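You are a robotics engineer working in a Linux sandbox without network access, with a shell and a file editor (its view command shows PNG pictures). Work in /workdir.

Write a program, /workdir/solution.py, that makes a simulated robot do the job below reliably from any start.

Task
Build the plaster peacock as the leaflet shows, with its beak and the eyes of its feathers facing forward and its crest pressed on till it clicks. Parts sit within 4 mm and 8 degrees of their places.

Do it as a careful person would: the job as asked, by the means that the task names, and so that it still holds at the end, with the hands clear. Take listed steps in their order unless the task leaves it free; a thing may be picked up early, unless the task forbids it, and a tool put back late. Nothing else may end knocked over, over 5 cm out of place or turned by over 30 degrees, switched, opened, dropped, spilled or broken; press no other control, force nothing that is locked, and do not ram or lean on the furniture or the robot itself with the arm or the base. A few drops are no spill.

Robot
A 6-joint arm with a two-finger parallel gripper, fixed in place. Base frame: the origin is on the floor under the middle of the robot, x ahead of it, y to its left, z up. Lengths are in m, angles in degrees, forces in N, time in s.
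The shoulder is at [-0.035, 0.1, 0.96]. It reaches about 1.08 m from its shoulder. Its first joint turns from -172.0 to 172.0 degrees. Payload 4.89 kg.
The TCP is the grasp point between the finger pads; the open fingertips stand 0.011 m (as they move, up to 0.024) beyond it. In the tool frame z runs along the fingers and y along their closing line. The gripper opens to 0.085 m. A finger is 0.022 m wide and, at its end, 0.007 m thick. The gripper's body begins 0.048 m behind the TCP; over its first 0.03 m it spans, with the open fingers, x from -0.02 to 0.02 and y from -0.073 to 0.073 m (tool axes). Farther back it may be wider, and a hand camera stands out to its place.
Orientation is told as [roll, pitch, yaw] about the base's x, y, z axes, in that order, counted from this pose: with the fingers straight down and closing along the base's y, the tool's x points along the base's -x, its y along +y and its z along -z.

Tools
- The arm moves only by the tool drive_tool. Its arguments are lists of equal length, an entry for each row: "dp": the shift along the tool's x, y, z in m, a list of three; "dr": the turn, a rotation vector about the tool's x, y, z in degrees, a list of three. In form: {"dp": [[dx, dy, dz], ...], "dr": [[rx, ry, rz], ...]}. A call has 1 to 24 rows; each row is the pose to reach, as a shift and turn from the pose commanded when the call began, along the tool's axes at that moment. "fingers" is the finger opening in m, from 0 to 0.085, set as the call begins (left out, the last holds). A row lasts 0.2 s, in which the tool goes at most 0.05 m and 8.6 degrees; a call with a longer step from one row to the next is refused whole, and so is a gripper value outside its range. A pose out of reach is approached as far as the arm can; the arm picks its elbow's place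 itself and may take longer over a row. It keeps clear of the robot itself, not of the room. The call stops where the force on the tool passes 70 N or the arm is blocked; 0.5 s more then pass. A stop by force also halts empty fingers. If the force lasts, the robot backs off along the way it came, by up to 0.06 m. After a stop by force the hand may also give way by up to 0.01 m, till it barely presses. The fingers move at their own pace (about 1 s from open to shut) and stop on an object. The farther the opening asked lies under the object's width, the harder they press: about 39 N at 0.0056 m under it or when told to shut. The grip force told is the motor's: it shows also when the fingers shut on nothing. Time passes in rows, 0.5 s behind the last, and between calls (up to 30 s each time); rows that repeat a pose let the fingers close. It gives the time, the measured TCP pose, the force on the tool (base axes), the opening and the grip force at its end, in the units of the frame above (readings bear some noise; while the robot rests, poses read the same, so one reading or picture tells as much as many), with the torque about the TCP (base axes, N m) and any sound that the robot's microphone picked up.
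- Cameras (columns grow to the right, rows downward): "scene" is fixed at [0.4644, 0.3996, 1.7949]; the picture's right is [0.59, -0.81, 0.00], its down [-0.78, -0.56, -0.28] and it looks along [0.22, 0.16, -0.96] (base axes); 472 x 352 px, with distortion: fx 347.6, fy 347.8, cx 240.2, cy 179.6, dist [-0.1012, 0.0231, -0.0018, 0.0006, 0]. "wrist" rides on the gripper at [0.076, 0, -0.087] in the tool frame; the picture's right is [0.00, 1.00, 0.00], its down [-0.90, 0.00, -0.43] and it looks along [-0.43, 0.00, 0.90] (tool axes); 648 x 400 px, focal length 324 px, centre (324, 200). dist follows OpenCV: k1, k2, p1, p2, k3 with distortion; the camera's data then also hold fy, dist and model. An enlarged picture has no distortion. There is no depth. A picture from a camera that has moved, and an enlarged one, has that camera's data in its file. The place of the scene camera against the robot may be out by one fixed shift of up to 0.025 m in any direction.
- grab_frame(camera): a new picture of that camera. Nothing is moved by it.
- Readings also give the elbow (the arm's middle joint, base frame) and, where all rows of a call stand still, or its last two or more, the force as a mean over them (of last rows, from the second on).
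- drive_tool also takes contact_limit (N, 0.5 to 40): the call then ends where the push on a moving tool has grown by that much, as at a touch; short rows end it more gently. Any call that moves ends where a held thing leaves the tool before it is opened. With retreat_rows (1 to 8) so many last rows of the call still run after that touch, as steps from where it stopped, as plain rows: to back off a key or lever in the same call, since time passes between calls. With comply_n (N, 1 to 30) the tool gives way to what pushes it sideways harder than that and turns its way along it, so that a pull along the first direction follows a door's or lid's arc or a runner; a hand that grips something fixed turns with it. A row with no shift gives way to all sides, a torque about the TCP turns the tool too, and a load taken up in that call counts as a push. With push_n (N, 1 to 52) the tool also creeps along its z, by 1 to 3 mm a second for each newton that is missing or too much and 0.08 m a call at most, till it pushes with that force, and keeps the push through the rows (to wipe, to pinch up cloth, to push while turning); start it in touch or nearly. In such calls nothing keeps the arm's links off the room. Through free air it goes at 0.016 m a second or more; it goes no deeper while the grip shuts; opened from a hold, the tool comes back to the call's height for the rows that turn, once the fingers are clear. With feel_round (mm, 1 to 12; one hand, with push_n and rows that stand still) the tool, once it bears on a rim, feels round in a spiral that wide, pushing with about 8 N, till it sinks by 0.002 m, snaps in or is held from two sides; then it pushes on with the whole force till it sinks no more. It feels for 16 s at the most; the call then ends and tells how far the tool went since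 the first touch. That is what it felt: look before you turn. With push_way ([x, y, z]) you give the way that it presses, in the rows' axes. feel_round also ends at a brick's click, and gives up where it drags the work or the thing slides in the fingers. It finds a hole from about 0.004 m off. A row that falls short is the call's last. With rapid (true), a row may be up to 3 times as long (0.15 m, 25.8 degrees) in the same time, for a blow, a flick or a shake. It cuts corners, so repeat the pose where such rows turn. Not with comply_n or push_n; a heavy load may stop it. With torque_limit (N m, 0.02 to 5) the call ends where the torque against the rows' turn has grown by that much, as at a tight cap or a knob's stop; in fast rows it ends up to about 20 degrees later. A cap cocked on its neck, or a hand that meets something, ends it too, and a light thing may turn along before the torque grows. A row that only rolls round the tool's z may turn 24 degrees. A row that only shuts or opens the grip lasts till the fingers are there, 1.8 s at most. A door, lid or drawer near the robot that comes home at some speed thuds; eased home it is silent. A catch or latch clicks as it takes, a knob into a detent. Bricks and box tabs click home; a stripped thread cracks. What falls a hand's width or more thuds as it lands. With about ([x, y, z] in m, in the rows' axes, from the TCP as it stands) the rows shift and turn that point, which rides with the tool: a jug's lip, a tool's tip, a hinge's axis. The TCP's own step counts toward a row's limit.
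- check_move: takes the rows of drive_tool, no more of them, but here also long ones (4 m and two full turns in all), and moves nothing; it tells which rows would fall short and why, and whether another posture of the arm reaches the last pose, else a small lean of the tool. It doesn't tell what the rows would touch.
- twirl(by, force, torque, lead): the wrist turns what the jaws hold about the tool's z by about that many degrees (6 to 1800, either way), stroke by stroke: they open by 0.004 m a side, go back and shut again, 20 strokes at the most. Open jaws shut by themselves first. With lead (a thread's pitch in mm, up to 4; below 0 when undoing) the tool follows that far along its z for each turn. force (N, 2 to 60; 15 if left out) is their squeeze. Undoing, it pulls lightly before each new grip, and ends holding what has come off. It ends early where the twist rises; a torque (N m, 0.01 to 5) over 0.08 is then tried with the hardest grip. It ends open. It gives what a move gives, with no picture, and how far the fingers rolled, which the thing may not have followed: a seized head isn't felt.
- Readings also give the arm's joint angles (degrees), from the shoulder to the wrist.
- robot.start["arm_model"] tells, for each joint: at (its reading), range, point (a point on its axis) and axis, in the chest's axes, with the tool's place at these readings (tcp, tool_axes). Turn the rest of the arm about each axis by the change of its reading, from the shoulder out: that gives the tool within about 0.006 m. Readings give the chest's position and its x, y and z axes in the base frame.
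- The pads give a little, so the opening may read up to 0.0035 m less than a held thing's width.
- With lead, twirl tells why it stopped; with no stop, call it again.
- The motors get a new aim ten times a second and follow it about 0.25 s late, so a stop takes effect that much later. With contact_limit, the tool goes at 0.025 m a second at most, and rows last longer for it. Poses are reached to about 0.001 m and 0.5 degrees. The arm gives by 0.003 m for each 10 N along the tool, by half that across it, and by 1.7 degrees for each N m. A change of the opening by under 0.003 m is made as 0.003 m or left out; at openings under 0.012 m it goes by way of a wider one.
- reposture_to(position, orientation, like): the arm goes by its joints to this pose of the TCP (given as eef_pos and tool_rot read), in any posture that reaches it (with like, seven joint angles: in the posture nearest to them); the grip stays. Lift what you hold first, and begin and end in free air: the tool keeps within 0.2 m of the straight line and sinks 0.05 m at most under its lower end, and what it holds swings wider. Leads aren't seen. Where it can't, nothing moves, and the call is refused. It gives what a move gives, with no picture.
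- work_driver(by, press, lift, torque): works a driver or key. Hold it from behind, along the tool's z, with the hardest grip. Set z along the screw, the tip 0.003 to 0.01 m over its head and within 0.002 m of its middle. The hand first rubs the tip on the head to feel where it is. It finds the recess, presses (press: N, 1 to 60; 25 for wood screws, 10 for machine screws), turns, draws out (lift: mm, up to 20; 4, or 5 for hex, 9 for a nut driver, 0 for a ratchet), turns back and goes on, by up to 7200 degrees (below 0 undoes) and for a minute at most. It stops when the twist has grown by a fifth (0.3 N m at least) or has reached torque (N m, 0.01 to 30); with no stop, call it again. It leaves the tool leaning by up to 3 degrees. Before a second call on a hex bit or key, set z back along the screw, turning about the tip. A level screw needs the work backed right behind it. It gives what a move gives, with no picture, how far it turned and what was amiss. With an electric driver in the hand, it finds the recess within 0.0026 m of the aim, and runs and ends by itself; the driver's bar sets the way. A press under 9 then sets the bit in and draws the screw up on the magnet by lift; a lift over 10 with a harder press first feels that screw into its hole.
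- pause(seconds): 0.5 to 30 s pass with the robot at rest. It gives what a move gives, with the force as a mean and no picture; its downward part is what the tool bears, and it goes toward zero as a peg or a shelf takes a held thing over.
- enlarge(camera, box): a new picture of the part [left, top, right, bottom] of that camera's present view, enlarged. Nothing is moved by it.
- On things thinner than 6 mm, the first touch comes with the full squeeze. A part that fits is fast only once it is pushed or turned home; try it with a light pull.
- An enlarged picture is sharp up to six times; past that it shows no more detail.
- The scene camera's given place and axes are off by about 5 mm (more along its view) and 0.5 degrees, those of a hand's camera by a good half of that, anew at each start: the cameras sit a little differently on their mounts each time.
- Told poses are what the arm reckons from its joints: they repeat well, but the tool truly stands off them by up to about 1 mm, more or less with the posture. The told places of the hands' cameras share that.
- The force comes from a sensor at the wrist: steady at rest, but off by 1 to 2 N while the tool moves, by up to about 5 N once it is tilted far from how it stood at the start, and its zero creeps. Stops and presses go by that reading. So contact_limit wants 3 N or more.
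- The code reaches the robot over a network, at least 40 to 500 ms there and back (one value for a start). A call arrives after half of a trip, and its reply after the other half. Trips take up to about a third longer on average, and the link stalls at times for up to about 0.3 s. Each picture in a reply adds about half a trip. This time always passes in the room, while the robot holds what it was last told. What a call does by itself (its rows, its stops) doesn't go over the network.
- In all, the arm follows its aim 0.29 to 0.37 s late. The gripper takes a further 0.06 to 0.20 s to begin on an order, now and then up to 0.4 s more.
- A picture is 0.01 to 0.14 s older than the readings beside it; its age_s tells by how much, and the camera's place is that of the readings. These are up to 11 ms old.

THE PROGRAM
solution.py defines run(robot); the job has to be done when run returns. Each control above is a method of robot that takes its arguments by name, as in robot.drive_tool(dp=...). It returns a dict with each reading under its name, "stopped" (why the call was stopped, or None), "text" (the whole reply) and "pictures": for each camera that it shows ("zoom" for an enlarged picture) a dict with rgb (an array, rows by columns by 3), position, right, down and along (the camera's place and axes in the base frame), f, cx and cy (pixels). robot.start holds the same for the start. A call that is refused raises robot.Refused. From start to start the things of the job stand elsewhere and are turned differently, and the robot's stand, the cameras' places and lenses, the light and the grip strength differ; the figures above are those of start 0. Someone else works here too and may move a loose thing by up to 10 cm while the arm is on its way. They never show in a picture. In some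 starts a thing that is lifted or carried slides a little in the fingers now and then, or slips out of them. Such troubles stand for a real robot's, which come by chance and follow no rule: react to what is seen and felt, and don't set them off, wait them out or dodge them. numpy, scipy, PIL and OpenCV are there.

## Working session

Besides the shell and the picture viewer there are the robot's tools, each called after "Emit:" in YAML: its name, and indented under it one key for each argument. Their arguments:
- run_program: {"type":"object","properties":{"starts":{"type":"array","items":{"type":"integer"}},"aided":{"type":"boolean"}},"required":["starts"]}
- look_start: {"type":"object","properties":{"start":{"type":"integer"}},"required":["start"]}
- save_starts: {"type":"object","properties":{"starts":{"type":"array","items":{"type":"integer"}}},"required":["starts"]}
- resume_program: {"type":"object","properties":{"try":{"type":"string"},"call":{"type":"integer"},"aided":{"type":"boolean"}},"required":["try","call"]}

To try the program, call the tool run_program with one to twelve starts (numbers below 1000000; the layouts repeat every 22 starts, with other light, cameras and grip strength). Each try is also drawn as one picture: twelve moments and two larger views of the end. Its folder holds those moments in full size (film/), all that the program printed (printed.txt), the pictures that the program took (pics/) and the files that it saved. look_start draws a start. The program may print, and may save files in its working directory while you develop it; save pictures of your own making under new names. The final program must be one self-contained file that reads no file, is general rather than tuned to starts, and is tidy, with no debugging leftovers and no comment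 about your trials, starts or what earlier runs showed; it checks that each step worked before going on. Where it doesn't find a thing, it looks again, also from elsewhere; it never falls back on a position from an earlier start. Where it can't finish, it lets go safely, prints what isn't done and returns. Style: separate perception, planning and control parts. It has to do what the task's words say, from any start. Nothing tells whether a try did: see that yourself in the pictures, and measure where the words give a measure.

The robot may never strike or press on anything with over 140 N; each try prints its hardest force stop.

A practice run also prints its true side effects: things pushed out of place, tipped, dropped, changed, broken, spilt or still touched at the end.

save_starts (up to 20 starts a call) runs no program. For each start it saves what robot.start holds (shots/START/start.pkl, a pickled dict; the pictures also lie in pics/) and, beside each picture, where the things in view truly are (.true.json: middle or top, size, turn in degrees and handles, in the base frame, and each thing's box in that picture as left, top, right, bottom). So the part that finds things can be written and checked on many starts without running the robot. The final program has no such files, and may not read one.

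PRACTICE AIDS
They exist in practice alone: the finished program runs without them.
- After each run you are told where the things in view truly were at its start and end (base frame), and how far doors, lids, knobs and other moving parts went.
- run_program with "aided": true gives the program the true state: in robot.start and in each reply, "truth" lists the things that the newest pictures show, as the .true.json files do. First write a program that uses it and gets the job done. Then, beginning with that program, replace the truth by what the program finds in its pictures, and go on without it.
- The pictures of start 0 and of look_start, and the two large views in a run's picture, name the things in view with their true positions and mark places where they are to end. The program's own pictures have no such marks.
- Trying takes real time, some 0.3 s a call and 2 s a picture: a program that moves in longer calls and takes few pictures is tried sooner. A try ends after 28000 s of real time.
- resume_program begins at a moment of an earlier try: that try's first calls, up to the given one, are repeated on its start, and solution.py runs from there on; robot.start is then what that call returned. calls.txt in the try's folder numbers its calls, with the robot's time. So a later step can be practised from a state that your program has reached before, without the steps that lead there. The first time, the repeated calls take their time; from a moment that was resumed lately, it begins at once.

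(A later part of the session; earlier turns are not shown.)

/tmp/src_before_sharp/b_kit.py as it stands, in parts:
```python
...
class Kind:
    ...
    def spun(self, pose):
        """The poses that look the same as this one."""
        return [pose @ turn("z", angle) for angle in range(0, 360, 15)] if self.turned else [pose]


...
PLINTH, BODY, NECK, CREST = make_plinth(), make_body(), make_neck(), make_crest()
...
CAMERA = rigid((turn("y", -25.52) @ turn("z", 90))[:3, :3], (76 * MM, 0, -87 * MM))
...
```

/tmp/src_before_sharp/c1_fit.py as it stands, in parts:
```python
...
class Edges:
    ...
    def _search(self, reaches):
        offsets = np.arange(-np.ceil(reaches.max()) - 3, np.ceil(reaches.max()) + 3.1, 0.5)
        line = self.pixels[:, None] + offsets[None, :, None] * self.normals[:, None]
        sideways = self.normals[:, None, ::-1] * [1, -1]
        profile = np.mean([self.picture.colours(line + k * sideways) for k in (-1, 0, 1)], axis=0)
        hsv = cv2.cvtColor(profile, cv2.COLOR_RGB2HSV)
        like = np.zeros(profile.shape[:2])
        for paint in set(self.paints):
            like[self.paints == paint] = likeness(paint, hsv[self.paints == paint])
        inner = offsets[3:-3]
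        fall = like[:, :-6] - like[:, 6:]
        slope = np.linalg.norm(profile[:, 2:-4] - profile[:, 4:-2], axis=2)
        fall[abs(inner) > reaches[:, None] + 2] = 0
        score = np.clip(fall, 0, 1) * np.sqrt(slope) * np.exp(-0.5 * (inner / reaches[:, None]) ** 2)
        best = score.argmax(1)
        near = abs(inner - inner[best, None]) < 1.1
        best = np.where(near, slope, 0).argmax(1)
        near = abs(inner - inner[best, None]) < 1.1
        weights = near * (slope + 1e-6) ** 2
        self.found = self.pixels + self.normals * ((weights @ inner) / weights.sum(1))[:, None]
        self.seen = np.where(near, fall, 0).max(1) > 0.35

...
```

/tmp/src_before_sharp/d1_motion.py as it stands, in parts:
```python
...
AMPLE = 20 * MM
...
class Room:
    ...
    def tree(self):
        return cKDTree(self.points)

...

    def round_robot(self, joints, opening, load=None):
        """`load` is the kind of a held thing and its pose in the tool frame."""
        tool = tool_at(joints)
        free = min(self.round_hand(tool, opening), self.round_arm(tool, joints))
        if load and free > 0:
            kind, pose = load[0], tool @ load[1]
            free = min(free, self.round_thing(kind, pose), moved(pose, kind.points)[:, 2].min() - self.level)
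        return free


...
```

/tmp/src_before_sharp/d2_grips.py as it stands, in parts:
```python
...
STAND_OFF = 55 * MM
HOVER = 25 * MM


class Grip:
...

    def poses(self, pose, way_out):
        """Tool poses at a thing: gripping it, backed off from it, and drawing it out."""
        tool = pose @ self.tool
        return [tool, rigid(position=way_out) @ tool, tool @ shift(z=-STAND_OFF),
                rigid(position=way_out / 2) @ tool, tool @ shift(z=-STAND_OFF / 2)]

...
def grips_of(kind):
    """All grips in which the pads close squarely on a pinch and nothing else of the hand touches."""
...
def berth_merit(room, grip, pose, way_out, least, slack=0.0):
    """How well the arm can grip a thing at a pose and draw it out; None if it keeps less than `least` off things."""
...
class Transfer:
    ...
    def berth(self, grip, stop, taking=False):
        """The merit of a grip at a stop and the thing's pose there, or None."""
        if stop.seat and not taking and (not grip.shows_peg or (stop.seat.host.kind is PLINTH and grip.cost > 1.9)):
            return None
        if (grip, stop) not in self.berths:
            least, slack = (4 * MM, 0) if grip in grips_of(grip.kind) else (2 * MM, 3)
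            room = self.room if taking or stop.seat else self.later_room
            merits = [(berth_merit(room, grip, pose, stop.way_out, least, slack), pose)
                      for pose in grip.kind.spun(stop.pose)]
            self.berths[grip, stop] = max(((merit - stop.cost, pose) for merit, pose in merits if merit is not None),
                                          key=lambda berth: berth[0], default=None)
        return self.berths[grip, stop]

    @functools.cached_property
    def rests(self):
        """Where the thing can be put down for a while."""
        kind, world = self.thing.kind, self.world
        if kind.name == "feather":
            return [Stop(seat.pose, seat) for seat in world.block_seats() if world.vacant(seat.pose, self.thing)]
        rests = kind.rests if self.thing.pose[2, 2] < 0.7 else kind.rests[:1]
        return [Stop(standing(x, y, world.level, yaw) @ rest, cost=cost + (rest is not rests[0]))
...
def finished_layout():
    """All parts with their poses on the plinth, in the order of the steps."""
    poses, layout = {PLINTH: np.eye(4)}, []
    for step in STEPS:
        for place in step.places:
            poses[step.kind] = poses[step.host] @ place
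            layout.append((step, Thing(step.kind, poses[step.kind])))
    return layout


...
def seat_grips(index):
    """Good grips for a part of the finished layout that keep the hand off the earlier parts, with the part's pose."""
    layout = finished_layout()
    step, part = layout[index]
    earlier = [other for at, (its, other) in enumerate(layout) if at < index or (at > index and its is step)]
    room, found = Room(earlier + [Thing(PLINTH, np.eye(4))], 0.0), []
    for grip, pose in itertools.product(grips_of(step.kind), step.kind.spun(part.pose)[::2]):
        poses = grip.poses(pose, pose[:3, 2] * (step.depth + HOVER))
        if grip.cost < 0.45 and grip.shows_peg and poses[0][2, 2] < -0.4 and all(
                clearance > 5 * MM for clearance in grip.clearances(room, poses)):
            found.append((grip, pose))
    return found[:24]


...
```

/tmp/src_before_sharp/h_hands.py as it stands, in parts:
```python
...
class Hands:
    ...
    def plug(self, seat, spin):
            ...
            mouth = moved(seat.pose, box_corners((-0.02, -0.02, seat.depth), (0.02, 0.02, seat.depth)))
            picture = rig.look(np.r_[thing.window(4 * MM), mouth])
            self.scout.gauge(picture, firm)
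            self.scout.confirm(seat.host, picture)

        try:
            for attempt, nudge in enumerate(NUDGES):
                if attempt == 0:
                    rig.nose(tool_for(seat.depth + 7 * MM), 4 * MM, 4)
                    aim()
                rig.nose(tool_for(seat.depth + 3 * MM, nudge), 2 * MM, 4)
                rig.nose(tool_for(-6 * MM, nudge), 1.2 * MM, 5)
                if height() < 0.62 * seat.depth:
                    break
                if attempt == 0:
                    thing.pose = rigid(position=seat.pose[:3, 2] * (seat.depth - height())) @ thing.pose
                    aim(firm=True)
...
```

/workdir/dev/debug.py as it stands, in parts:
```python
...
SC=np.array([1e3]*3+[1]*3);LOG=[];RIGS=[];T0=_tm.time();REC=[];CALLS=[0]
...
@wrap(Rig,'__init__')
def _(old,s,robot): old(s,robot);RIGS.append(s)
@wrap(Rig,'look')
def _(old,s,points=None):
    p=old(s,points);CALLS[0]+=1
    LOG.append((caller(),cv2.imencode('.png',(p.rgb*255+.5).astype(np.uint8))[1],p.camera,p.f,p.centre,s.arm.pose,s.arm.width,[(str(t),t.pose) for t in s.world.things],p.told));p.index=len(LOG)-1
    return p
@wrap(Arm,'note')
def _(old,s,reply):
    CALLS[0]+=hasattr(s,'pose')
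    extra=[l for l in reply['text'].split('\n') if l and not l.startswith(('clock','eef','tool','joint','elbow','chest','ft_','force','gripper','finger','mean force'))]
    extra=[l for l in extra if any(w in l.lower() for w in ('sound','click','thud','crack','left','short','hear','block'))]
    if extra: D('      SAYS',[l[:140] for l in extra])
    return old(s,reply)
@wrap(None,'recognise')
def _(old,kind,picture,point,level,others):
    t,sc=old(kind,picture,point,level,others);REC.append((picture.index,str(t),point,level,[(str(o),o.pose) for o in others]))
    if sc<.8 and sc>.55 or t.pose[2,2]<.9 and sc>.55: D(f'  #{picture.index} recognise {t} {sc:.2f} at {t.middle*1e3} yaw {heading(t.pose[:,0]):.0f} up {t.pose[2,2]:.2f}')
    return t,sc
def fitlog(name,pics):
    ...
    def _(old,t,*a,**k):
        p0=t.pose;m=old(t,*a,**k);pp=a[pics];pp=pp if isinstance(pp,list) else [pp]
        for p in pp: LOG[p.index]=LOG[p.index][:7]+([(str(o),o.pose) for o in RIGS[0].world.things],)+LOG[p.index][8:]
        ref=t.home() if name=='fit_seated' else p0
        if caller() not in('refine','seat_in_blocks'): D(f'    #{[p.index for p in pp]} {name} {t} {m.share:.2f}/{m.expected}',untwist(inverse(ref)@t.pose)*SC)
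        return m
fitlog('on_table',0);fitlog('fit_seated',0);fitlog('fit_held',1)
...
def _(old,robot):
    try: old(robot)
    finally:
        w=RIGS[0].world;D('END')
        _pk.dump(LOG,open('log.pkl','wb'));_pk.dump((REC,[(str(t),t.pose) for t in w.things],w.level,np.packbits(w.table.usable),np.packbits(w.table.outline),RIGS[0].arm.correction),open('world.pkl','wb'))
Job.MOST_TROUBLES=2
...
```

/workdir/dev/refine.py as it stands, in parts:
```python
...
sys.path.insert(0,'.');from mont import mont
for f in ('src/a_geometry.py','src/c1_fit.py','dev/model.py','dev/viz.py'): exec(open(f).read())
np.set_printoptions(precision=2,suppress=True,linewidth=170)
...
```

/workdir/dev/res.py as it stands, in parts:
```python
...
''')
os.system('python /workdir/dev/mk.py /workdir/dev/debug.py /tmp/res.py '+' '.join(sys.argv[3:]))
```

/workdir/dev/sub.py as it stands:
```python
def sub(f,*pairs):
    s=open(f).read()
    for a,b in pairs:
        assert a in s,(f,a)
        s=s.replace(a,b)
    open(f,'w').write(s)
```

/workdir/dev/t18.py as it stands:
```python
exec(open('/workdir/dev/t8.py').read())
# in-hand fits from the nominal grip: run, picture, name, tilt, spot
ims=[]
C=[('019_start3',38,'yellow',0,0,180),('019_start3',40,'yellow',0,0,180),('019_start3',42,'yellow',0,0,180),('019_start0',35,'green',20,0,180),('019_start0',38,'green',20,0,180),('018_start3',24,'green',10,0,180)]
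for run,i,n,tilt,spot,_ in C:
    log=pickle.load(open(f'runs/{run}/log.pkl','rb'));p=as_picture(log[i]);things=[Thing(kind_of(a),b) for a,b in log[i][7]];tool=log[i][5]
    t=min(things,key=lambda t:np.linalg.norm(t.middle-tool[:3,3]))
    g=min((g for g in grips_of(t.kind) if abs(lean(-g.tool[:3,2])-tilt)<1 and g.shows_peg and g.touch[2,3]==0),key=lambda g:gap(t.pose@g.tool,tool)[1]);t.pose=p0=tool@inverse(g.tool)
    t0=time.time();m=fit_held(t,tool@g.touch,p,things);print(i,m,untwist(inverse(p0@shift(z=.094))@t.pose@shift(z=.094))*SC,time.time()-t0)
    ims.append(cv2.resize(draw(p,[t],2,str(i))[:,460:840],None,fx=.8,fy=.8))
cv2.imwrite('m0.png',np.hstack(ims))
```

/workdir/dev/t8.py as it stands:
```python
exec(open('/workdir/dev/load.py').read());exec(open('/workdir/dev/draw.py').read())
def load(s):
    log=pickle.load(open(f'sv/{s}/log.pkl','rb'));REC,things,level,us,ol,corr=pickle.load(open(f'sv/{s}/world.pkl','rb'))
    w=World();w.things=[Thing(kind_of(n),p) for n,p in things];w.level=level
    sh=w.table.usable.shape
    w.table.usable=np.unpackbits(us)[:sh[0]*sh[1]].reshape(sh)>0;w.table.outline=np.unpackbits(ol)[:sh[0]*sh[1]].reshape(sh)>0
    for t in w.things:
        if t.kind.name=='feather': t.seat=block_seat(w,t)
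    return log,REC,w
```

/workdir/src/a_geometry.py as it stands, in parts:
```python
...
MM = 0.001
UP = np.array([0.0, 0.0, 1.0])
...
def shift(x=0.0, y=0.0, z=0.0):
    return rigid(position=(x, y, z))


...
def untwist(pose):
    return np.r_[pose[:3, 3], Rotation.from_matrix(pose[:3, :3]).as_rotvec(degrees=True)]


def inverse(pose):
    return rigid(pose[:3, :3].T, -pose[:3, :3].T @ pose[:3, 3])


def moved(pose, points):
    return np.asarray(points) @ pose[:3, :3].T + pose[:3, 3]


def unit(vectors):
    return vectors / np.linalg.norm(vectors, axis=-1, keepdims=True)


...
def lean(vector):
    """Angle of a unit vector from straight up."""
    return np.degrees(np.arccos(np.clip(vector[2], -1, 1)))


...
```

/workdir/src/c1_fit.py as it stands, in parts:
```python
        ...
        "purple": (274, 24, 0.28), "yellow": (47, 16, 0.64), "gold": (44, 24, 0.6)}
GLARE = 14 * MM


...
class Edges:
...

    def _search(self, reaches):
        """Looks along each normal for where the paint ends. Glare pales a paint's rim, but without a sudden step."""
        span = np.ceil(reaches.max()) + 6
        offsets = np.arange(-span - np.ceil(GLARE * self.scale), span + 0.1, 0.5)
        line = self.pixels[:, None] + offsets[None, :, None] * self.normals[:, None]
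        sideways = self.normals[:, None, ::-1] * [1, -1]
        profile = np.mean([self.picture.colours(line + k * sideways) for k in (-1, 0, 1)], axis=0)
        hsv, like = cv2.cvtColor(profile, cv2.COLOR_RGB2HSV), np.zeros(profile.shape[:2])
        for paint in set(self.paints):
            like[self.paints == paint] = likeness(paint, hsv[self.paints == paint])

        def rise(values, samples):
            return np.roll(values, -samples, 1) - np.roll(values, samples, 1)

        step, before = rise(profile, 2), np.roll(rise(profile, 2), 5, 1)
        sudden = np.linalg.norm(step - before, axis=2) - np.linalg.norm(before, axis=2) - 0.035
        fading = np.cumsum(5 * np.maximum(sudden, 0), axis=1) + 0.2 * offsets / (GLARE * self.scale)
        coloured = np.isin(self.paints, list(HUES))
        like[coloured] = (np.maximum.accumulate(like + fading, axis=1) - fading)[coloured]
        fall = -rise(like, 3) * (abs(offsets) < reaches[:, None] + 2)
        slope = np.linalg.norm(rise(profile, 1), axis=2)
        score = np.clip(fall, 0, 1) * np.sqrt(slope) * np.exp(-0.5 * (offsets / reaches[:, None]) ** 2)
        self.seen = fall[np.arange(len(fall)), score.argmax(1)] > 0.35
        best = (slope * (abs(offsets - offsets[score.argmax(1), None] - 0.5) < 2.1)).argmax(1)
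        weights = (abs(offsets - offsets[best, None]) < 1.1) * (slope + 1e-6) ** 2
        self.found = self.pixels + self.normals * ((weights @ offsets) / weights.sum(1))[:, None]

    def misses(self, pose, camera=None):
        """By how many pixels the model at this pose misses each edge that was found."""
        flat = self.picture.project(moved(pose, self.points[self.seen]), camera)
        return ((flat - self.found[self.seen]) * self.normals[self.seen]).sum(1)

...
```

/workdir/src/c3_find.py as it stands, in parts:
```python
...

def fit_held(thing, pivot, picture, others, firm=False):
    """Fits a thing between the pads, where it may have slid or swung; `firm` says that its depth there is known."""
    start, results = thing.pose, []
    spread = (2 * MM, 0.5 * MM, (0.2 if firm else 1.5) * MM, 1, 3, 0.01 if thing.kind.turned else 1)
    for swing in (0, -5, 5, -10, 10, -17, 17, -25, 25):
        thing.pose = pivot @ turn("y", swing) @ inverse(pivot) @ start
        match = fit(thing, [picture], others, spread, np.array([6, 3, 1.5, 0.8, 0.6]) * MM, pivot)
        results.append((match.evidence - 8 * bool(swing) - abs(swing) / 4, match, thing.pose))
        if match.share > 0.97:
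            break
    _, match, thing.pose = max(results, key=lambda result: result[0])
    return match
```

View /workdir/m0.png

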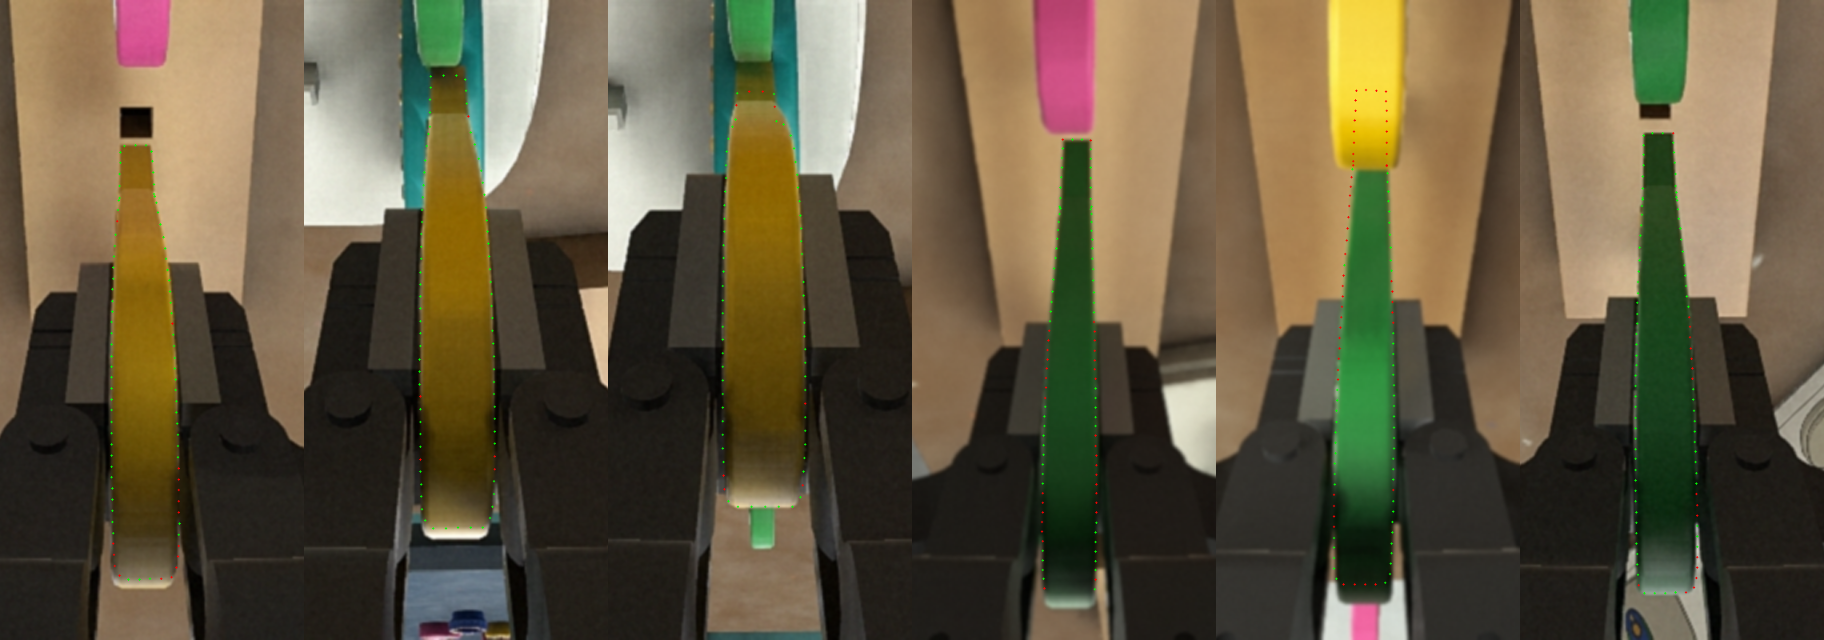

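```bash
cd /workdir; python - <<'E'
s=open('src/c1_fit.py').read();o=open('/tmp/src_before_sharp/c1_fit.py').read()
a=s.index('    def _search(self, reaches):');b=s.index('    def misses(self')
old=o[o.index('    def _search(self, reaches):'):o.index('    def misses(self')]
old=old.replace('''        fall[abs(inner) > reaches[:, None] + 2] = 0
''','''        contrast = np.linalg.norm(profile[:, :-6] - profile[:, 6:], axis=2)
        fall[(abs(inner) > reaches[:, None] + 2) | (contrast < 0.05)] = 0
''')
s=(s[:a]+old+s[b:]).replace("GLARE = 14 * MM\n","")
open('src/c1_fit.py','w').write(s)
E
python dev/t18.py
```

```text
38 Match(found=np.int64(71), expected=87) [-1.29 -0.32  0.11  0.05 -2.34  0.48] 0.3882732391357422
40 Match(found=np.int64(62), expected=80) [-1.81 -0.43 -1.07  0.14 -3.31  0.1 ] 0.431673526763916
42 Match(found=np.int64(56), expected=76) [-2.15 -0.56 -0.6   0.09 -4.9  -0.49] 0.3744778633117676
35 Match(found=np.int64(88), expected=103) [ 0.21 -0.27  0.75 -0.02 -1.88 -1.09] 0.42266058921813965
38 Match(found=np.int64(70), expected=80) [-0.17 -0.27  0.93  0.01 -2.14 -0.96] 0.4101748466491699
24 Match(found=np.int64(81), expected=99) [ 0.09 -0.31  0.58  0.09 -0.01 -0.5 ] 0.39498376846313477
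```

View /workdir/m0.png

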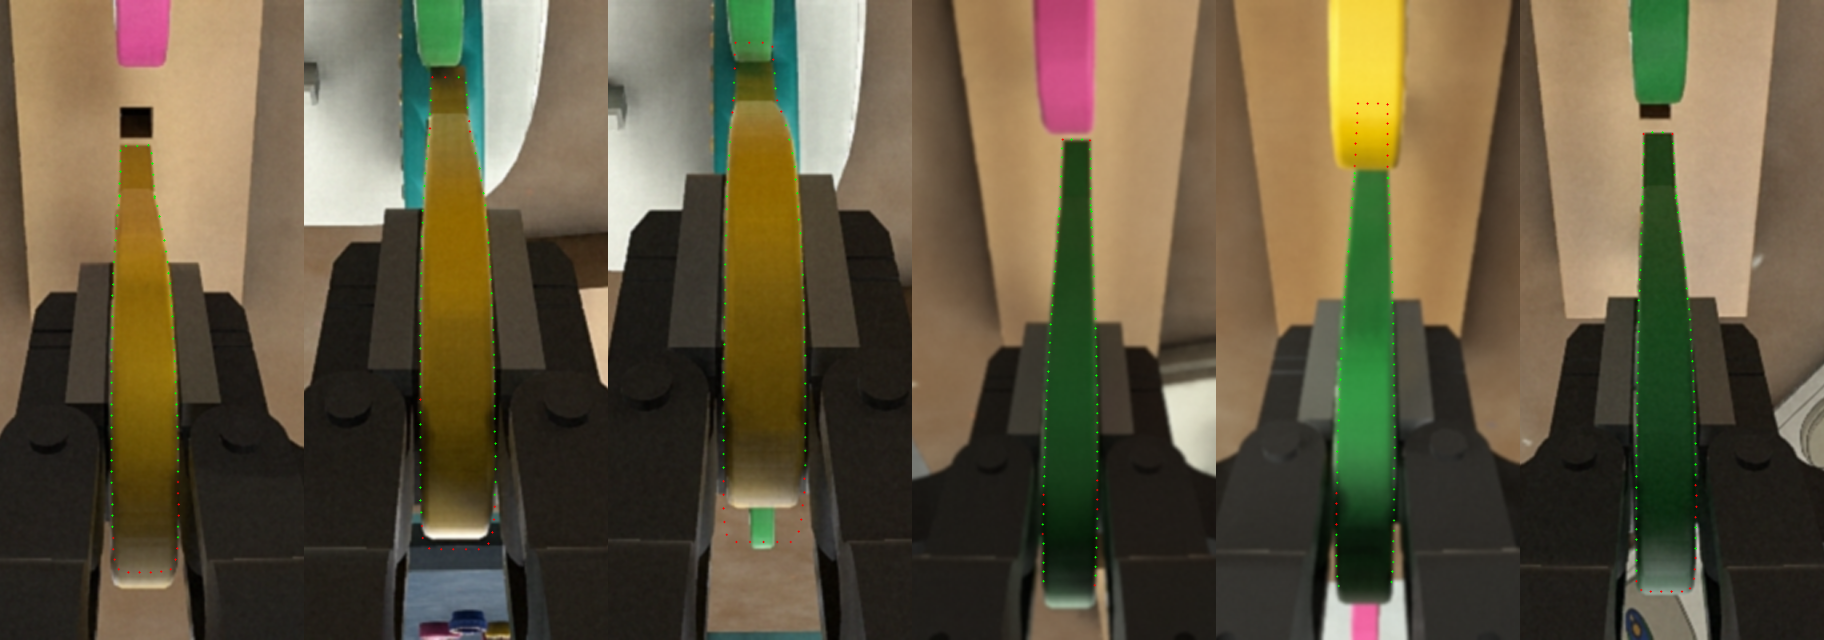

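```bash
cd /workdir; python - <<'E'
exec(open('dev/sub.py').read())
sub('src/d1_motion.py',('''    def round_robot(self''','''    def hides(self, point, eye):
        """Whether something stands in the line of sight to a point on a thing."""
        line = point + np.outer(np.arange(0.025, 0.15, 2 * MM), unit(eye - point))
        return self.tree.query(line, distance_upper_bound=AMPLE)[0].min() < 3.5 * MM

    def round_robot(self'''))
sub('src/d2_grips.py',
('''    def poses(self, pose, way_out):''','''    def can_aim(self, room, pose, depth):
        """Whether the camera can watch the thing's peg, if it has one, enter a seat."""
        eye = (pose @ shift(z=depth + AIM) @ self.tool @ CAMERA)[:3, 3]
        rim = unit((self.tool @ CAMERA)[:3, 3] * (1, 1, 0)) * 4 * MM + UP * (depth + AIM / 2)
        return not self.kind.pegged or (self.shows_peg and not room.hides(moved(pose, rim), eye))

    def poses(self, pose, way_out):'''),
('HOVER = 25 * MM\n','HOVER, AIM = 25 * MM, 7 * MM\n'),
('''        if stop.seat and not taking and (not grip.shows_peg or (stop.seat.host.kind is PLINTH and grip.cost > 1.9)):
            return None
        if (grip, stop) not in self.berths:
            least, slack = (4 * MM, 0) if grip in grips_of(grip.kind) else (2 * MM, 3)
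            room = self.room if taking or stop.seat else self.later_room
            merits = [(berth_merit(room, grip, pose, stop.way_out, least, slack), pose)
                      for pose in grip.kind.spun(stop.pose)]
            self.berths[grip, stop] = max(((merit - stop.cost, pose) for merit, pose in merits if merit is not None),
                                          key=lambda berth: berth[0], default=None)
        return self.berths[grip, stop]
''','''        if (grip, stop) not in self.berths:
            self.berths[grip, stop] = max(self._berths(grip, stop, taking), key=lambda berth: berth[0], default=None)
        return self.berths[grip, stop]

    def _berths(self, grip, stop, taking):
        """A grip that is only planned has to meet higher demands than the one that the hand has."""
        planned, plugging = grip in grips_of(grip.kind), stop.seat and not taking
        blind = bool(plugging) and not grip.can_aim(self.room, stop.pose, stop.seat.depth)
        if (blind and planned) or (plugging and stop.seat.host.kind is PLINTH and grip.cost > 1.9):
            return
        room = self.room if taking or stop.seat else self.later_room
        for pose in grip.kind.spun(stop.pose):
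            merit = berth_merit(room, grip, pose, stop.way_out, *((4 * MM, 0) if planned else (2 * MM, 3)))
            if merit is not None:
                yield merit - stop.cost - 2 * blind, pose
'''),
("if grip.cost < 0.45 and grip.shows_peg and poses[0][2, 2] < -0.4 and all(","if grip.cost < 0.5 and grip.can_aim(room, pose, step.depth) and poses[0][2, 2] < -0.4 and all("),
('''        poses[step.kind] = poses[step.host] @ place
''','''        poses[step.kind] = poses[step.host] @ place
'''))
sub('src/h_hands.py',("seat.depth + 7 * MM","seat.depth + AIM"))
sub('dev/debug.py',
("def _(old,s,robot): old(s,robot);RIGS.append(s)","""def _(old,s,robot):
    class R:
        start=robot.start;Refused=robot.Refused
        def __getattr__(_,n): return getattr(robot,n)
        def enlarge(_,**k):
            r=robot.enlarge(**k);TRUTH.append(r.get('truth'));return r
    old(s,R());RIGS.append(s)
TRUTH=[]
def terr(t,i):
    T=TRUTH[i]
    if not T: return ''
    T=T.get('things',T) if isinstance(T,dict) else T
    if isinstance(T,dict): T=[x for v in T.values() for x in (v['things'] if isinstance(v,dict) else v)]
    c=[x for x in T if t.kind.name in x['name']]
    if not c: return ''
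    x=min(c,key=lambda x:np.linalg.norm(x['centre']-t.middle))
    return f" TRUE {(x['centre']-t.middle)@t.pose[:3,:3]*1e3} tilt {x['tilt']}/{lean(t.pose[:3,2]):.1f}"
"""),
("untwist(inverse(ref)@t.pose)*SC)\n        return m","untwist(inverse(ref)@t.pose)*SC,terr(t,pp[-1].index))\n        return m"),
("_pk.dump(LOG,open('log.pkl','wb'));","_pk.dump(TRUTH,open('truth.pkl','wb'));_pk.dump(LOG,open('log.pkl','wb'));"))
E
python - <<'E'
exec(open('/workdir/dev/t8.py').read())
for i in range(10): print(i,[(round(g.cost,2),int(np.sign((g.tool@CAMERA)[0,3])*lean(unit((g.tool@CAMERA)[:3,3])))) for g,p in seat_grips(i)])
E
python dev/mk.py dev/debug.py; time python dev/dry.py
```

```text
0 [(0.0, -22), (0.0, 22), (0.03, -17), (0.03, 28), (0.1, -21), (0.1, 21), (0.12, 34), (0.13, -15), (0.13, 27), (0.22, 33), (0.27, 39), (0.37, 39), (0.47, 45)]
1 [(0.0, -22), (0.0, 22), (0.03, -28), (0.03, 17), (0.1, -21), (0.1, 21), (0.12, -34), (0.13, -27), (0.13, 15), (0.22, -33), (0.27, -39), (0.37, -39), (0.47, -45)]
2 [(0.0, 22), (0.03, 28), (0.03, 17), (0.1, 21), (0.13, -15), (0.13, 27), (0.13, 15), (0.22, 33), (0.37, 39)]
3 [(0.0, -22), (0.03, -28), (0.03, -17), (0.1, -21), (0.13, -27), (0.13, -15), (0.13, 15), (0.22, -33), (0.37, -39)]
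4 [(0.0, 22), (0.03, 28), (0.03, 17), (0.1, 21), (0.13, -15), (0.13, 27), (0.13, 15), (0.22, 33), (0.37, 39)]
5 [(0.0, -22), (0.03, -28), (0.03, -17), (0.1, -21), (0.13, -27), (0.13, -15), (0.13, 15), (0.22, -33), (0.37, -39)]
6 [(0.13, -15), (0.13, 15)]
7 [(np.float64(0.12), 0), (np.float64(0.27), 0), (np.float64(0.47), 0), (np.float64(0.47), 0)]
8 [(0.0, 0), (0.03, 0), (0.1, 0), (0.1, 0), (0.12, 0), (0.13, 0), (0.22, 0), (0.27, 0), (0.37, 0), (0.47, 0)]
9 [(0.1, 32), (0.1, 32), (0.1, 32), (0.1, 32), (0.1, 32), (0.1, 32), (0.1, 32), (0.1, 32), (0.1, 32), (0.1, 32), (0.1, 32), (0.1, 32), (0.1, 32), (0.1, 32), (0.1, 32), (0.1, 32), (0.13, 41), (0.13, 41), (0.13, 41), (0.13, 41), (0.13, 41), (0.13, 41), (0.13, 41), (0.13, 41)]
0 14s SLIDE-36 gr0.4 gr0.0 REST gr0.3 ye0.0 ye0.2 pi0.0 pi0.0 pu0.1 bo0.1 ne1.2 cr0.2 views 8
1 23s SLIDE-5 gr0.0 gr0.0 REST gr0.5 ye0.0 ye0.2 pi0.0 pi0.2 pu0.1 bo0.3 REST bo0.1 ne0.0 cr0.1 views 9
2 19s SLIDE-35 gr0.3 gr0.2 REST gr2.0 REST gr0.6 ye0.0 ye0.2 pi0.0 pi0.3 REST pi0.0 pu0.1 bo0.1 ne0.0 cr0.1 views 8
3 15s gr0.0 gr0.2 ye0.0 ye0.0 pi0.0 pi0.1 pu0.1 bo0.1 ne0.0 cr0.1 views 7
4 17s SLIDE24 gr0.0 gr0.0 REST gr0.5 ye0.0 ye0.2 pi0.0 pi0.2 pu0.1 bo0.1 ne0.0 cr0.1 views 10
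5 17s SLIDE-177 gr0.0 gr0.6 ye0.0 ye0.2 pi0.0 pi0.0 pu0.1 bo1.5 ne0.0 cr0.1 views 8
6 14s gr0.0 gr0.0 ye0.0 ye0.0 pi0.0 pi0.2 pu0.1 bo0.1 ne0.1 cr0.1 views 7
7 33s bo0.0 REST SLIDE-25 ne1.1 REST gr0.1 gr0.0 REST gr0.5 ye0.0 ye0.1 pi0.0 pi0.4 pu0.1 bo0.0 REST bo0.1 ne0.0 cr0.1 views 8
8 42s gr0.6 gr0.0 REST gr0.3 ye0.0 ye0.2 pi0.0 pi0.0 pu0.1 bo0.1 ne3.5 REST ne1.9 REST ne0.0 cr0.1 views 7
9 39s SLIDE171 gr0.0 gr0.1 REST gr0.6 ye0.0 ye0.0 REST ye0.2 pi0.0 pi0.0 pu0.1 bo1.3 REST bo0.1 ne0.0 cr0.1 views 6
10 20s SLIDE173 gr0.0 gr0.0 REST gr0.6 ye0.0 ye0.2 pi0.0 pi0.0 pu0.1 bo0.1 ne0.0 cr0.1 views 7
11 18s SLIDE72 gr0.0 gr0.6 ye0.0 ye0.2 pi0.0 pi0.0 pu0.1 bo0.0 REST bo0.1 ne0.0 cr0.2 views 9
12 21s SLIDE-28 bo0.3 REST gr0.2 gr0.0 REST gr0.5 ye0.0 ye0.2 pi0.0 pi0.0 pu0.1 bo0.1 ne0.0 cr0.1 views 8
13 14s SLIDE113 gr0.3 gr0.1 REST gr0.6 ye0.0 ye0.2 pi0.0 pi0.1 pu0.1 bo0.1 ne0.0 cr0.3 views 6
14 27s SLIDE-43 gr0.1 gr0.0 ye0.0 ye0.1 REST ye0.0 pi0.2 pi2.0 REST pi0.0 pu0.1 REST pu0.1 bo0.0 REST bo0.1 ne0.0 cr0.2 views 7
15 16s SLIDE91 gr0.0 gr0.0 REST gr0.5 ye0.0 ye0.2 pi0.0 pi0.0 pu0.1 bo1.1 ne0.0 cr0.1 views 9
16 18s SLIDE95 gr0.0 gr0.0 REST gr0.5 ye0.0 ye0.2 pi0.0 pi0.0 pu0.1 bo0.1 ne0.0 cr0.3 views 8
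17 16s SLIDE-7 gr0.0 gr0.0 REST gr0.5 ye0.0 ye0.2 pi0.0 pi0.2 pu0.1 bo0.1 ne0.0 cr0.1 views 9
18 47s bo0.0 REST SLIDE176 gr0.0 gr0.0 REST gr0.5 ye0.0 ye0.1 REST ye0.2 pi0.1 pi0.1 pu0.3 REST pu0.1 bo0.1 ne1.1 REST ne0.0 cr0.1 views 6
19 18s SLIDE-177 gr0.0 gr0.6 ye0.0 ye0.2 pi0.0 pi0.0 pu0.1 bo0.1 ne0.1 cr0.2 views 8
20 24s SLIDE102 bo0.1 REST gr0.1 gr0.0 REST gr0.5 ye0.0 ye0.2 pi0.0 pi0.1 pu0.1 bo0.1 ne0.4 REST ne0.0 cr0.1 views 8
21 16s SLIDE-169 gr0.0 gr0.0 REST gr0.5 ye0.0 ye0.2 pi0.0 pi0.2 pu0.1 bo0.1 ne0.0 cr0.1 views 8
real	4m21.371s
user	8m18.276s
sys	0m1.465s
```

Emit:
run_program:
  starts: [3,6]
  aided: true

```text
start 3: the program ran to its end; ended at 748 s after 424 calls; force stops 0; side effects: none; picture: runs/020_start3/film.png
truly, at the start (base frame, m): peacock plinth middle [0.46, 0.601, 0.788], turned -45.0 degrees; peacock body middle [0.435, 0.433, 0.761], turned -113.0 degrees; peacock neck middle [0.572, 0.376, 0.784], turned -83.0 degrees; green tail feather middle [0.353, 0.842, 0.81], turned -20.0 degrees; yellow tail feather middle [0.751, 0.474, 0.81], turned -37.0 degrees; pink tail feather middle [0.24, 0.884, 0.81], turned -20.0 degrees; purple tail feather middle [0.799, 0.438, 0.81], turned -37.0 degrees; pink tail feather middle [0.703, 0.51, 0.81], turned -37.0 degrees; yellow tail feather middle [0.409, 0.822, 0.81], turned -20.0 degrees; green tail feather middle [0.297, 0.863, 0.81], turned -20.0 degrees; peacock crest middle [0.54, 0.427, 0.749], turned -114.0 degrees
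truly, at the end (base frame, m): peacock plinth middle [0.46, 0.601, 0.788], turned -45.0 degrees; peacock body middle [0.451, 0.592, 0.784], turned -44.0 degrees; peacock neck middle [0.252, 0.753, 0.749], turned -158.0 degrees; green tail feather middle [0.55, 0.57, 0.821], turned -45.0 degrees; yellow tail feather middle [0.443, 0.677, 0.848], turned -45.0 degrees; pink tail feather middle [0.514, 0.606, 0.866], turned -45.0 degrees; purple tail feather middle [0.489, 0.631, 0.872], turned -45.0 degrees; pink tail feather middle [0.463, 0.656, 0.866], turned -45.0 degrees; yellow tail feather middle [0.535, 0.586, 0.848], turned -45.0 degrees; green tail feather middle [0.427, 0.692, 0.821], turned -45.0 degrees; peacock crest middle [0.241, 0.805, 0.749], turned -14.0 degrees
Trouble: the crest did not click.
The purple feather is no longer in its seat.
The neck is no longer in its seat.
Trouble: the crest is hard to make out in the fingers.
Trouble: the crest is hard to make out in the fingers.
Trouble: the crest is hard to make out in the fingers.
Not done: purple feather, neck, crest.

start 6: the program ran to its end; ended at 750 s after 405 calls; force stops 0; side effects: none; picture: runs/020_start6/film.png
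truly, at the start (base frame, m): peacock plinth middle [0.479, 0.537, 0.788], turned -46.0 degrees; peacock body middle [0.247, 0.754, 0.761], turned -62.0 degrees; peacock neck middle [0.617, 0.444, 0.784], turned 26.0 degrees; green tail feather middle [0.532, 0.731, 0.81], turned -46.0 degrees; yellow tail feather middle [0.774, 0.511, 0.81], turned -59.0 degrees; pink tail feather middle [0.448, 0.817, 0.81], turned -46.0 degrees; purple tail feather middle [0.805, 0.46, 0.81], turned -59.0 degrees; pink tail feather middle [0.744, 0.563, 0.81], turned -59.0 degrees; yellow tail feather middle [0.574, 0.688, 0.81], turned -46.0 degrees; green tail feather middle [0.49, 0.774, 0.81], turned -46.0 degrees; peacock crest middle [0.839, 0.307, 0.749], turned 90.0 degrees
truly, at the end (base frame, m): peacock plinth middle [0.479, 0.537, 0.788], turned -46.0 degrees; peacock body middle [0.471, 0.528, 0.784], turned -45.0 degrees; peacock neck middle [0.318, 0.746, 0.756], turned 179.0 degrees; green tail feather middle [0.452, 0.63, 0.821], turned -46.0 degrees; yellow tail feather middle [0.555, 0.519, 0.848], turned -46.0 degrees; pink tail feather middle [0.534, 0.54, 0.866], turned -46.0 degrees; purple tail feather middle [0.51, 0.566, 0.872], turned -47.0 degrees; pink tail feather middle [0.485, 0.592, 0.866], turned -46.0 degrees; yellow tail feather middle [0.466, 0.614, 0.848], turned -46.0 degrees; green tail feather middle [0.57, 0.504, 0.821], turned -46.0 degrees; peacock crest middle [0.318, 0.699, 0.75], turned 178.0 degrees
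Trouble: the crest did not click.
The pink feather does not sit right.
The pink feather does not sit right.
The purple feather is no longer in its seat.
The neck is no longer in its seat.
Trouble: the arm was held up: it fell short.
The pink feather does not sit right.
The yellow feather does not sit right.
The green feather does not sit right.
Trouble: the crest is hard to make out in the fingers.
Trouble: the crest is hard to make out in the fingers.
Not done: green feather, yellow feather, pink feather, purple feather, neck, crest.
```

```bash
cd /workdir; grep "fit_held.*feather" runs/020_start3/debug.txt | cut -c15-140 | sed 's/fit_held//;s/feather//' | head -24; echo; grep -c "nose 5 True" runs/020_start[36]/debug.txt;  awk '/TAKE body/{f=1} f' runs/020_start3/debug.txt | cut -c1-150 | head -75
```

```text
[24]  green  0.90/97 [ 1.1 -0.   0.1  0.1 -0.9  0.1]  TRUE [-0.2  0.7 -1.2] tilt 0/0.8
[26]  green  0.89/97 [-0.2 -0.1 -0.3 -0.1 -0.  -0.3]  TRUE [ 0.5  0.1 -0.9] tilt 61/59.9
[27]  green  0.87/97 [-0.  -0.   0.3 -0.   0.1  0. ]  TRUE [ 0.6  0.3 -1.2] tilt 61/60.0
[31]  green  0.98/82 [-1.7 -0.4  0.   0.2  1.2  0.9]  TRUE [-0.7  0.2 -0.9] tilt 0/0.6
[33]  green  0.94/85 [ 0.8  0.   1.1  0.1 -0.4  0.5]  TRUE [-0.7  0.7 -0.7] tilt 61/60.5
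[34]  green  0.95/86 [-0.   0.1 -0.4 -0.1  0.5 -0.6]  TRUE [-1.4  0.7 -0.6] tilt 60/59.4
[38]  yellow  0.91/88 [-1.5 -0.4 -0.2  0.   0.6 -0.1]  TRUE [-1.4  0.5 -1.9] tilt 0/0.6
#[40]  yellow  0.98/88 [-0.  -0.1 -0.2 -0.   0.   0. ]  TRUE [-1.3  0.9 -0.6] tilt 41/40.1
#[41]  yellow  1.00/88 [-0.1  0.  -0.   0.   0.1 -0. ]  TRUE [-1.1  0.1 -0.7] tilt 41/39.9
#[45]  yellow  0.87/89 [ 1.9 -0.1  0.7  0.1 -1.1 -0.5]  TRUE [-0.9 -0.3 -0.6] tilt 0/0.4
#[47]  yellow  0.86/87 [ 0.1  0.   0.1 -0.  -0.9  0.6]  TRUE [ 0.2  0.3 -0.8] tilt 40/39.3
#[48]  yellow  0.85/88 [-0.1 -0.1  0.  -0.1  0.3 -0.3]  TRUE [ 0.5  0.8 -0.8] tilt 40/40.1
#[52]  pink  0.84/88 [-0.7 -0.4  0.3  0.   0.6 -0. ]  TRUE [-0.3  0.7 -1.1] tilt 0/0.4
#[54]  pink  0.83/88 [ 0.1 -0.1  0.4 -0.   0.2  0. ]  TRUE [-1.2  0.4 -0.9] tilt 20/19.6
#[55]  pink  0.84/88 [ 0.2  0.   0.2  0.   0.  -0. ]  TRUE [-1.1  0.8 -0.3] tilt 21/20.2
#[61]  pink  0.95/75 [ 0.4 -0.3 -1.3  0.  -0.4 -0.1]  TRUE [ 0.3 -0.1 -2.6] tilt 0/0.6
#[63]  pink  0.95/77 [-0.8 -0.2 -2.2 -0.1  0.8  0.1]  TRUE [ 2.1  0.1 -4.8] tilt 22/20.6
#[64]  pink  0.94/77 [-0.1  0.  -1.4 -0.   0.6  0. ]  TRUE [ 1.   0.3 -3.1] tilt 21/20.6
#[69]  purple  0.91/57 [ 0.3 -0.3  0.1  0.1  0.1  0.3]  TRUE [-0.6  1.  -0.6] tilt 0/0.5
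#[71]  purple  0.91/57 [ 0.3 -0.1  0.3 -0.   0.   0.2]  TRUE [-1.2  0.4 -1.1] tilt 1/0.3
#[72]  purple  0.88/58 [-0.1 -0.1 -0.6 -0.1 -0.  -0.2]  TRUE [-1.   0.5 -0.2] tilt 1/0.4

runs/020_start3/debug.txt:10
runs/020_start6/debug.txt:10
 630 c208 TAKE body 1 [433.8 430.6 762.6]
 645 c215     #[75] on_table body 0.91/128 [-2.3 -0.9  0.7  0.4 -0.1  0.1]  TRUE [-0.4  1.1 -1.9] tilt 0/0.4
 654 c219   close_on body cost 0.12 tool [  0.   -3.4  31.4  15.7  15.7 -89. ] w 49.6/50.7 sq 16
 660 c221     #[76] fit_held body 0.81/128 [ 1.  -0.9 -0.2 -0.4 -1.7  0.7]  TRUE [-1.   1.4 -1.5] tilt 0/1.5
 660 c221 PUT body 1
 669 c224     #[78] fit_held body 0.87/135 [-0.4 -0.7  0.1 -0.3  0.8 -0.9]  TRUE [-0.8  2.2 -1.8] tilt 2/1.2
 669 c224     #[77] on_table plinth 0.95/124 [-1.5  0.4  0.1  0.1 -0.1 -1.6]  TRUE [ 1.7  0.  -0.9] tilt 0/0.1
 674 c225     nose 4 False off [-0.4 -0.3 17.  -0.1 -0.1 -0.2] F [ 0.8  0.7 -0.9] sq 15
 675 c226     #[79] fit_held body 0.77/135 [ 0.1  0.4 -0.2  0.  -0.3  0.4]  TRUE [-0.3  1.9 -1.2] tilt 1/0.5
 675 c226     #[79] on_table plinth 1.00/40 [ 1.9 -0.4  0.6  0.2  0.   2.7]  TRUE [-0.2  0.5 -1.4] tilt 0/0.2
 679 c227     nose 4 False off [-0.1  0.6 12.8  0.2  0.   0.3] F [ 0.9  0.6 -0.8] sq 15
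 687 c228     nose 5 True off [-0.3 -0.3 -0.3  0.2 -0.1 -0.3] F [1.  0.7 0.2] sq 15
 698 c232     #[80] fit_seated body 0.95/127 [-0.2 -0.2 -0.5  0.4 -0.3 -0.4]  TRUE [-0.2  1.5 -1.3] tilt 0/0.7
 699 c232 TAKE neck 1 [571.5 373.6 785. ]
 715 c239     #[82] on_table neck 0.84/125 [-2.1  0.4  0.   0.1 -0.  -0.1]  TRUE [-0.2  0.4 -1. ] tilt 0/0.1
 723 c243   close_on neck cost 0.00 tool [  0.  -1.  78.  -0.   0. -90.] w 17.8/17.4 sq 15
 729 c245     #[83] fit_held neck 0.74/131 [ 0.  -0.3  0.1 -0.1 -0.1  0. ]  TRUE [-0.6  0.2 -1.3] tilt 0/0.2
 729 c245 PUT neck 1
 739 c248     #[85] fit_held neck 0.80/110 [ 0.4 -0.3  0.5  0.1 -0.2 -0.2]  TRUE [-0.1  0.8 -2.4] tilt 1/0.8
 739 c248     #[84] fit_seated body 0.95/56 [-0.   0.5 -2.2 -0.7 -0.6 -1.1]  TRUE [-0.2  0.5  0.4] tilt 0/0.7
 743 c249     nose 4 False off [ 0.8  0.2 24.5 -0.1 -0.3 -0. ] F [-0.3  0.2  0.4] sq 15
 745 c250     #[86] fit_held neck 0.68/99 [-0.4  0.2  1.   0.8  0.3  0.2]  TRUE [-0.6  0.8 -2.3] tilt 1/0.6
 745 c250     #[86] fit_seated body 0.91/57 [-0.2  0.8 -1.4  0.1 -0.1  0.1]  TRUE [-0.2  0.4 -0.4] tilt 0/0.3
 749 c251     nose 4 False off [-0.8  0.3 20.4  0.3 -0.  -0.2] F [0.1 0.1 0.4] sq 15
 757 c252     nose 5 True off [-0.2 -0.5  2.  -0.2  0.4 -0.2] F [-0.1  0.4  1.2] sq 16
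 761 c253     nose push_home 8 touched; short by [-0.1  0.2 -5.  -0.1  0.  -0. ] F [0.1 0.2 1.2]
 767 c256     #[87] fit_seated neck 0.96/54 [-0.6 -0.1  2.1  0.5  0.3 -0.1]  TRUE [-0.1  1.2 -2.5] tilt 0/0.8
 770 c256 TAKE crest 1 [540.3 425.1 750.2]
 793 c262     #[89] on_table crest 0.73/142 [0.1 2.  0.  0.  0.1 0. ]  TRUE [-0.5 -0.2 -1.2] tilt 0/0.1
 801 c266   close_on crest cost 0.10 tool [ 0.2  0.  31.  -0.  -0.  90. ] w 18.9/17.6 sq 16
 806 c268     #[90] fit_held crest 0.87/150 [ 0.4  0.1  1.1  0.5 -0.4 -0. ]  TRUE [ 0.2 -0.1 -1.7] tilt 1/0.7
 806 c268 PUT crest 1
 824 c274     #[92] fit_held crest 0.78/143 [-0.   0.2  0.3 -0.9  0.1  0. ]  TRUE [ 0.1 -0.5 -1.6] tilt 1/1.8
 824 c274     #[91] fit_seated neck 0.92/48 [-0.2 -0.5  1.1 -0.2  0.1 -0.4]  TRUE [-0.3  1.1 -1.6] tilt 0/0.2
 828 c275     nose 4 False off [-0.   0.5 14.4  0.3  0.3 -0. ] F [ 0.1 -0.1  0.4] sq 16
 830 c276     #[93] fit_held crest 0.73/162 [ 0.1  0.1 -0.6  2.6 -0.2 -0. ]  TRUE [ 0.2  0.3 -1.8] tilt 1/2.7
 830 c276     #[93] fit_seated neck 1.00/25 [-0.3 -0.   1.7  0.4  0.  -0.2]  TRUE [-0.1  1.1 -2.1] tilt 0/0.7
 834 c277     nose 4 False off [-0.3 -0.9 10.4 -0.3 -0.1 -0.2] F [ 0.2 -0.5  0.1] sq 16
 840 c278     nose 5 True off [-0.  -0.4  0.7  0.2  0.  -0.2] F [-0.1 -0.2  1.3] sq 16
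 846 c279     nose push_home 8 touched; short by [ -0.3  -0.1 -13.9   0.    0.    0. ] F [0.3 0.5 0.8]
 899 c283 TROUBLE the crest did not click
 911 c284     nose 12 False off [ 0.4 -0.1 24.4  0.1  0.  -0.2] F [ 0.1 -0.3 -0.2] sq 15
 911 c284 STOCK
 923 c288     #[94, 95] on_table plinth 0.74/240 [-0.9  0.2 -0.2  0.   0.1 -1. ]  TRUE [ 0.6  0.1 -0.6] tilt 0/0.1
 940 c292     #[96, 97] on_table plinth 0.83/293 [ 0.2 -0.6 -0.1 -0.1 -0.  -0.4]  TRUE [ 0.5  0.6 -0.6] tilt 0/0.1
 941 c292     #[96, 97] fit_seated pink feather 0.81/221 [-0.6 -0.3  0.9  0.3  3.1  0. ]  TRUE [-1.   1.3 -0.9] tilt 23/23.0
 941 c292     #[96, 97] fit_seated pink feather 0.79/113 [ 0.5  0.3  0.5  0.2 -3.  -1.6]  TRUE [ 1.1 -0.1 -0.5] tilt 23/23.0
 941 c292     #[96, 97] fit_seated pink feather 0.78/209 [ 0.2 -0.4  1.2  0.7 -2.6  0.3]  TRUE [-0.4  0.6 -0.7] tilt 23/22.7
 941 c292     #[96, 97] fit_seated pink feather 0.66/120 [-0.2  0.4  1.1 -0.7  2.7  0.2]  TRUE [ 0.4  0.  -0.6] tilt 23/22.7
 942 c292     #[96, 97] fit_seated yellow feather 1.00/357 [ 0.8 -0.5  0.9  0.1 -3.   1.5]  TRUE [-0.5  0.8 -0.3] tilt 43/43.0
 942 c292     #[96, 97] fit_seated yellow feather 0.99/167 [-0.8  0.6  0.9 -0.   3.   2. ]  TRUE [ 0.6 -0.1 -0.3] tilt 43/43.0
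 942 c292     #[96, 97] fit_seated yellow feather 0.98/368 [-0.2  0.4  0.6 -0.3  3.  -0.3]  TRUE [-1.1  1.  -1.2] tilt 43/42.9
 942 c292     #[96, 97] fit_seated yellow feather 0.94/167 [-0.5 -1.2  0.3  0.2 -2.7 -2.2]  TRUE [ 1.5  0.4 -0.9] tilt 43/42.6
 942 c292     #[96, 97] fit_seated green feather 1.00/354 [ 0.1  0.1  0.6 -0.2  2.8 -0.4]  TRUE [-0.4  0.8 -1. ] tilt 63/62.8
 943 c292     #[96, 97] fit_seated green feather 1.00/160 [-0.1 -0.1  0.5  0.3 -2.9 -0.5]  TRUE [ 0.5 -0.  -0.9] tilt 63/62.9
 943 c292     #[96, 97] fit_seated green feather 0.99/358 [ 0.2 -0.7  1.   0.4 -2.7  1. ]  TRUE [-0.8  0.5  0.1] tilt 63/62.7
 943 c292     #[96, 97] fit_seated green feather 0.98/162 [-0.3  0.8  0.9 -0.4  2.8  0.9]  TRUE [0.8 0.1 0.2] tilt 63/62.8
 943 c292     #[96, 97] fit_seated body 0.96/122 [ 0.9 -0.2 -1.   1.2 -0.3  1.8]  TRUE [-0.2  0.6 -0.1] tilt 0/1.2
 943 c292     #[96, 97] fit_seated body 0.72/130 [-0.5  0.1 -1.3 -1.2 -0.6  1.9]  TRUE [ 0.1 -0.4  0.1] tilt 0/1.2
 944 c292     #[96, 97] fit_seated purple feather 0.11/194 [-0.  -0.2  1.1  0.7  0.4  1.8]  TRUE [-0.8  1.4 -1.6] tilt 0/0.7
 944 c292     #[96, 97] fit_seated purple feather 0.13/112 [ 0.5 -0.   0.2 -0.4 -0.8  0.1]  TRUE [ 0.8 -0.2 -0.7] tilt 0/0.8
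 944 c292     #[96, 97] fit_seated neck 0.08/144 [-0.1  0.2 -1.8  0.7 -0.4 -0.1]  TRUE [-51.7 -53.2 146.4] tilt 21/1.9
 944 c292     #[96, 97] fit_seated neck 0.10/154 [ 1.5  2.7 -0.3  1.  -2.6  1.3]  TRUE [-52.8  61.  145.5] tilt 21/3.8
 944 c292     #[96, 97] fit_seated neck 0.10/138 [-0.2 -0.9 -3.3 -2.6  0.3 -0.6]  TRUE [ 51.9  60.1 149.6] tilt 21/3.7
 945 c292     #[96, 97] fit_seated neck 0.10/155 [-2.1  1.3  2.1  0.3  4.7 -0.4]  TRUE [ 48.2 -47.1 146.3] tilt 21/5.8
 962 c295   #99 recognise purple feather 0.57 at [605.8 692.  744.9] yaw 119 up 0.01
 986 c303   #105 recognise purple feather 0.57 at [497.6 707.8 810.9] yaw -34 up 1.00
1015 c311   #111 recognise purple feather 0.56 at [570.4 613.9 810.7] yaw 5 up 1.00
1037 c317   #115 recognise purple feather 0.58 at [384.1 785.  810.7] yaw 127 up 1.00
1138 c346     #[98, 101, 104] on_table block 0.92/297 [ 0.1  0.7  0.2 -0.   0.1 -0.3] 
1138 c346     #[98, 101, 104] on_table block 0.99/310 [-0.1 -2.4 -0.  -0.   0.  -0. ] 
1139 c346   missing ['purple', 'blue'] blocks 2 corr [-2.4 -3.6 -4.9 -0.3  0.2  0.2]
1139 c346 PUT crest 0
1151 c349     #[138] fit_held crest 0.31/94 [-4.5 -7.2 -0.1 -1.3  1.  -0.1]  TRUE [ 3.5  8.  47.1] tilt 1/1.6
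1151 c349 TROUBLE the crest is hard to make out in the fingers
```

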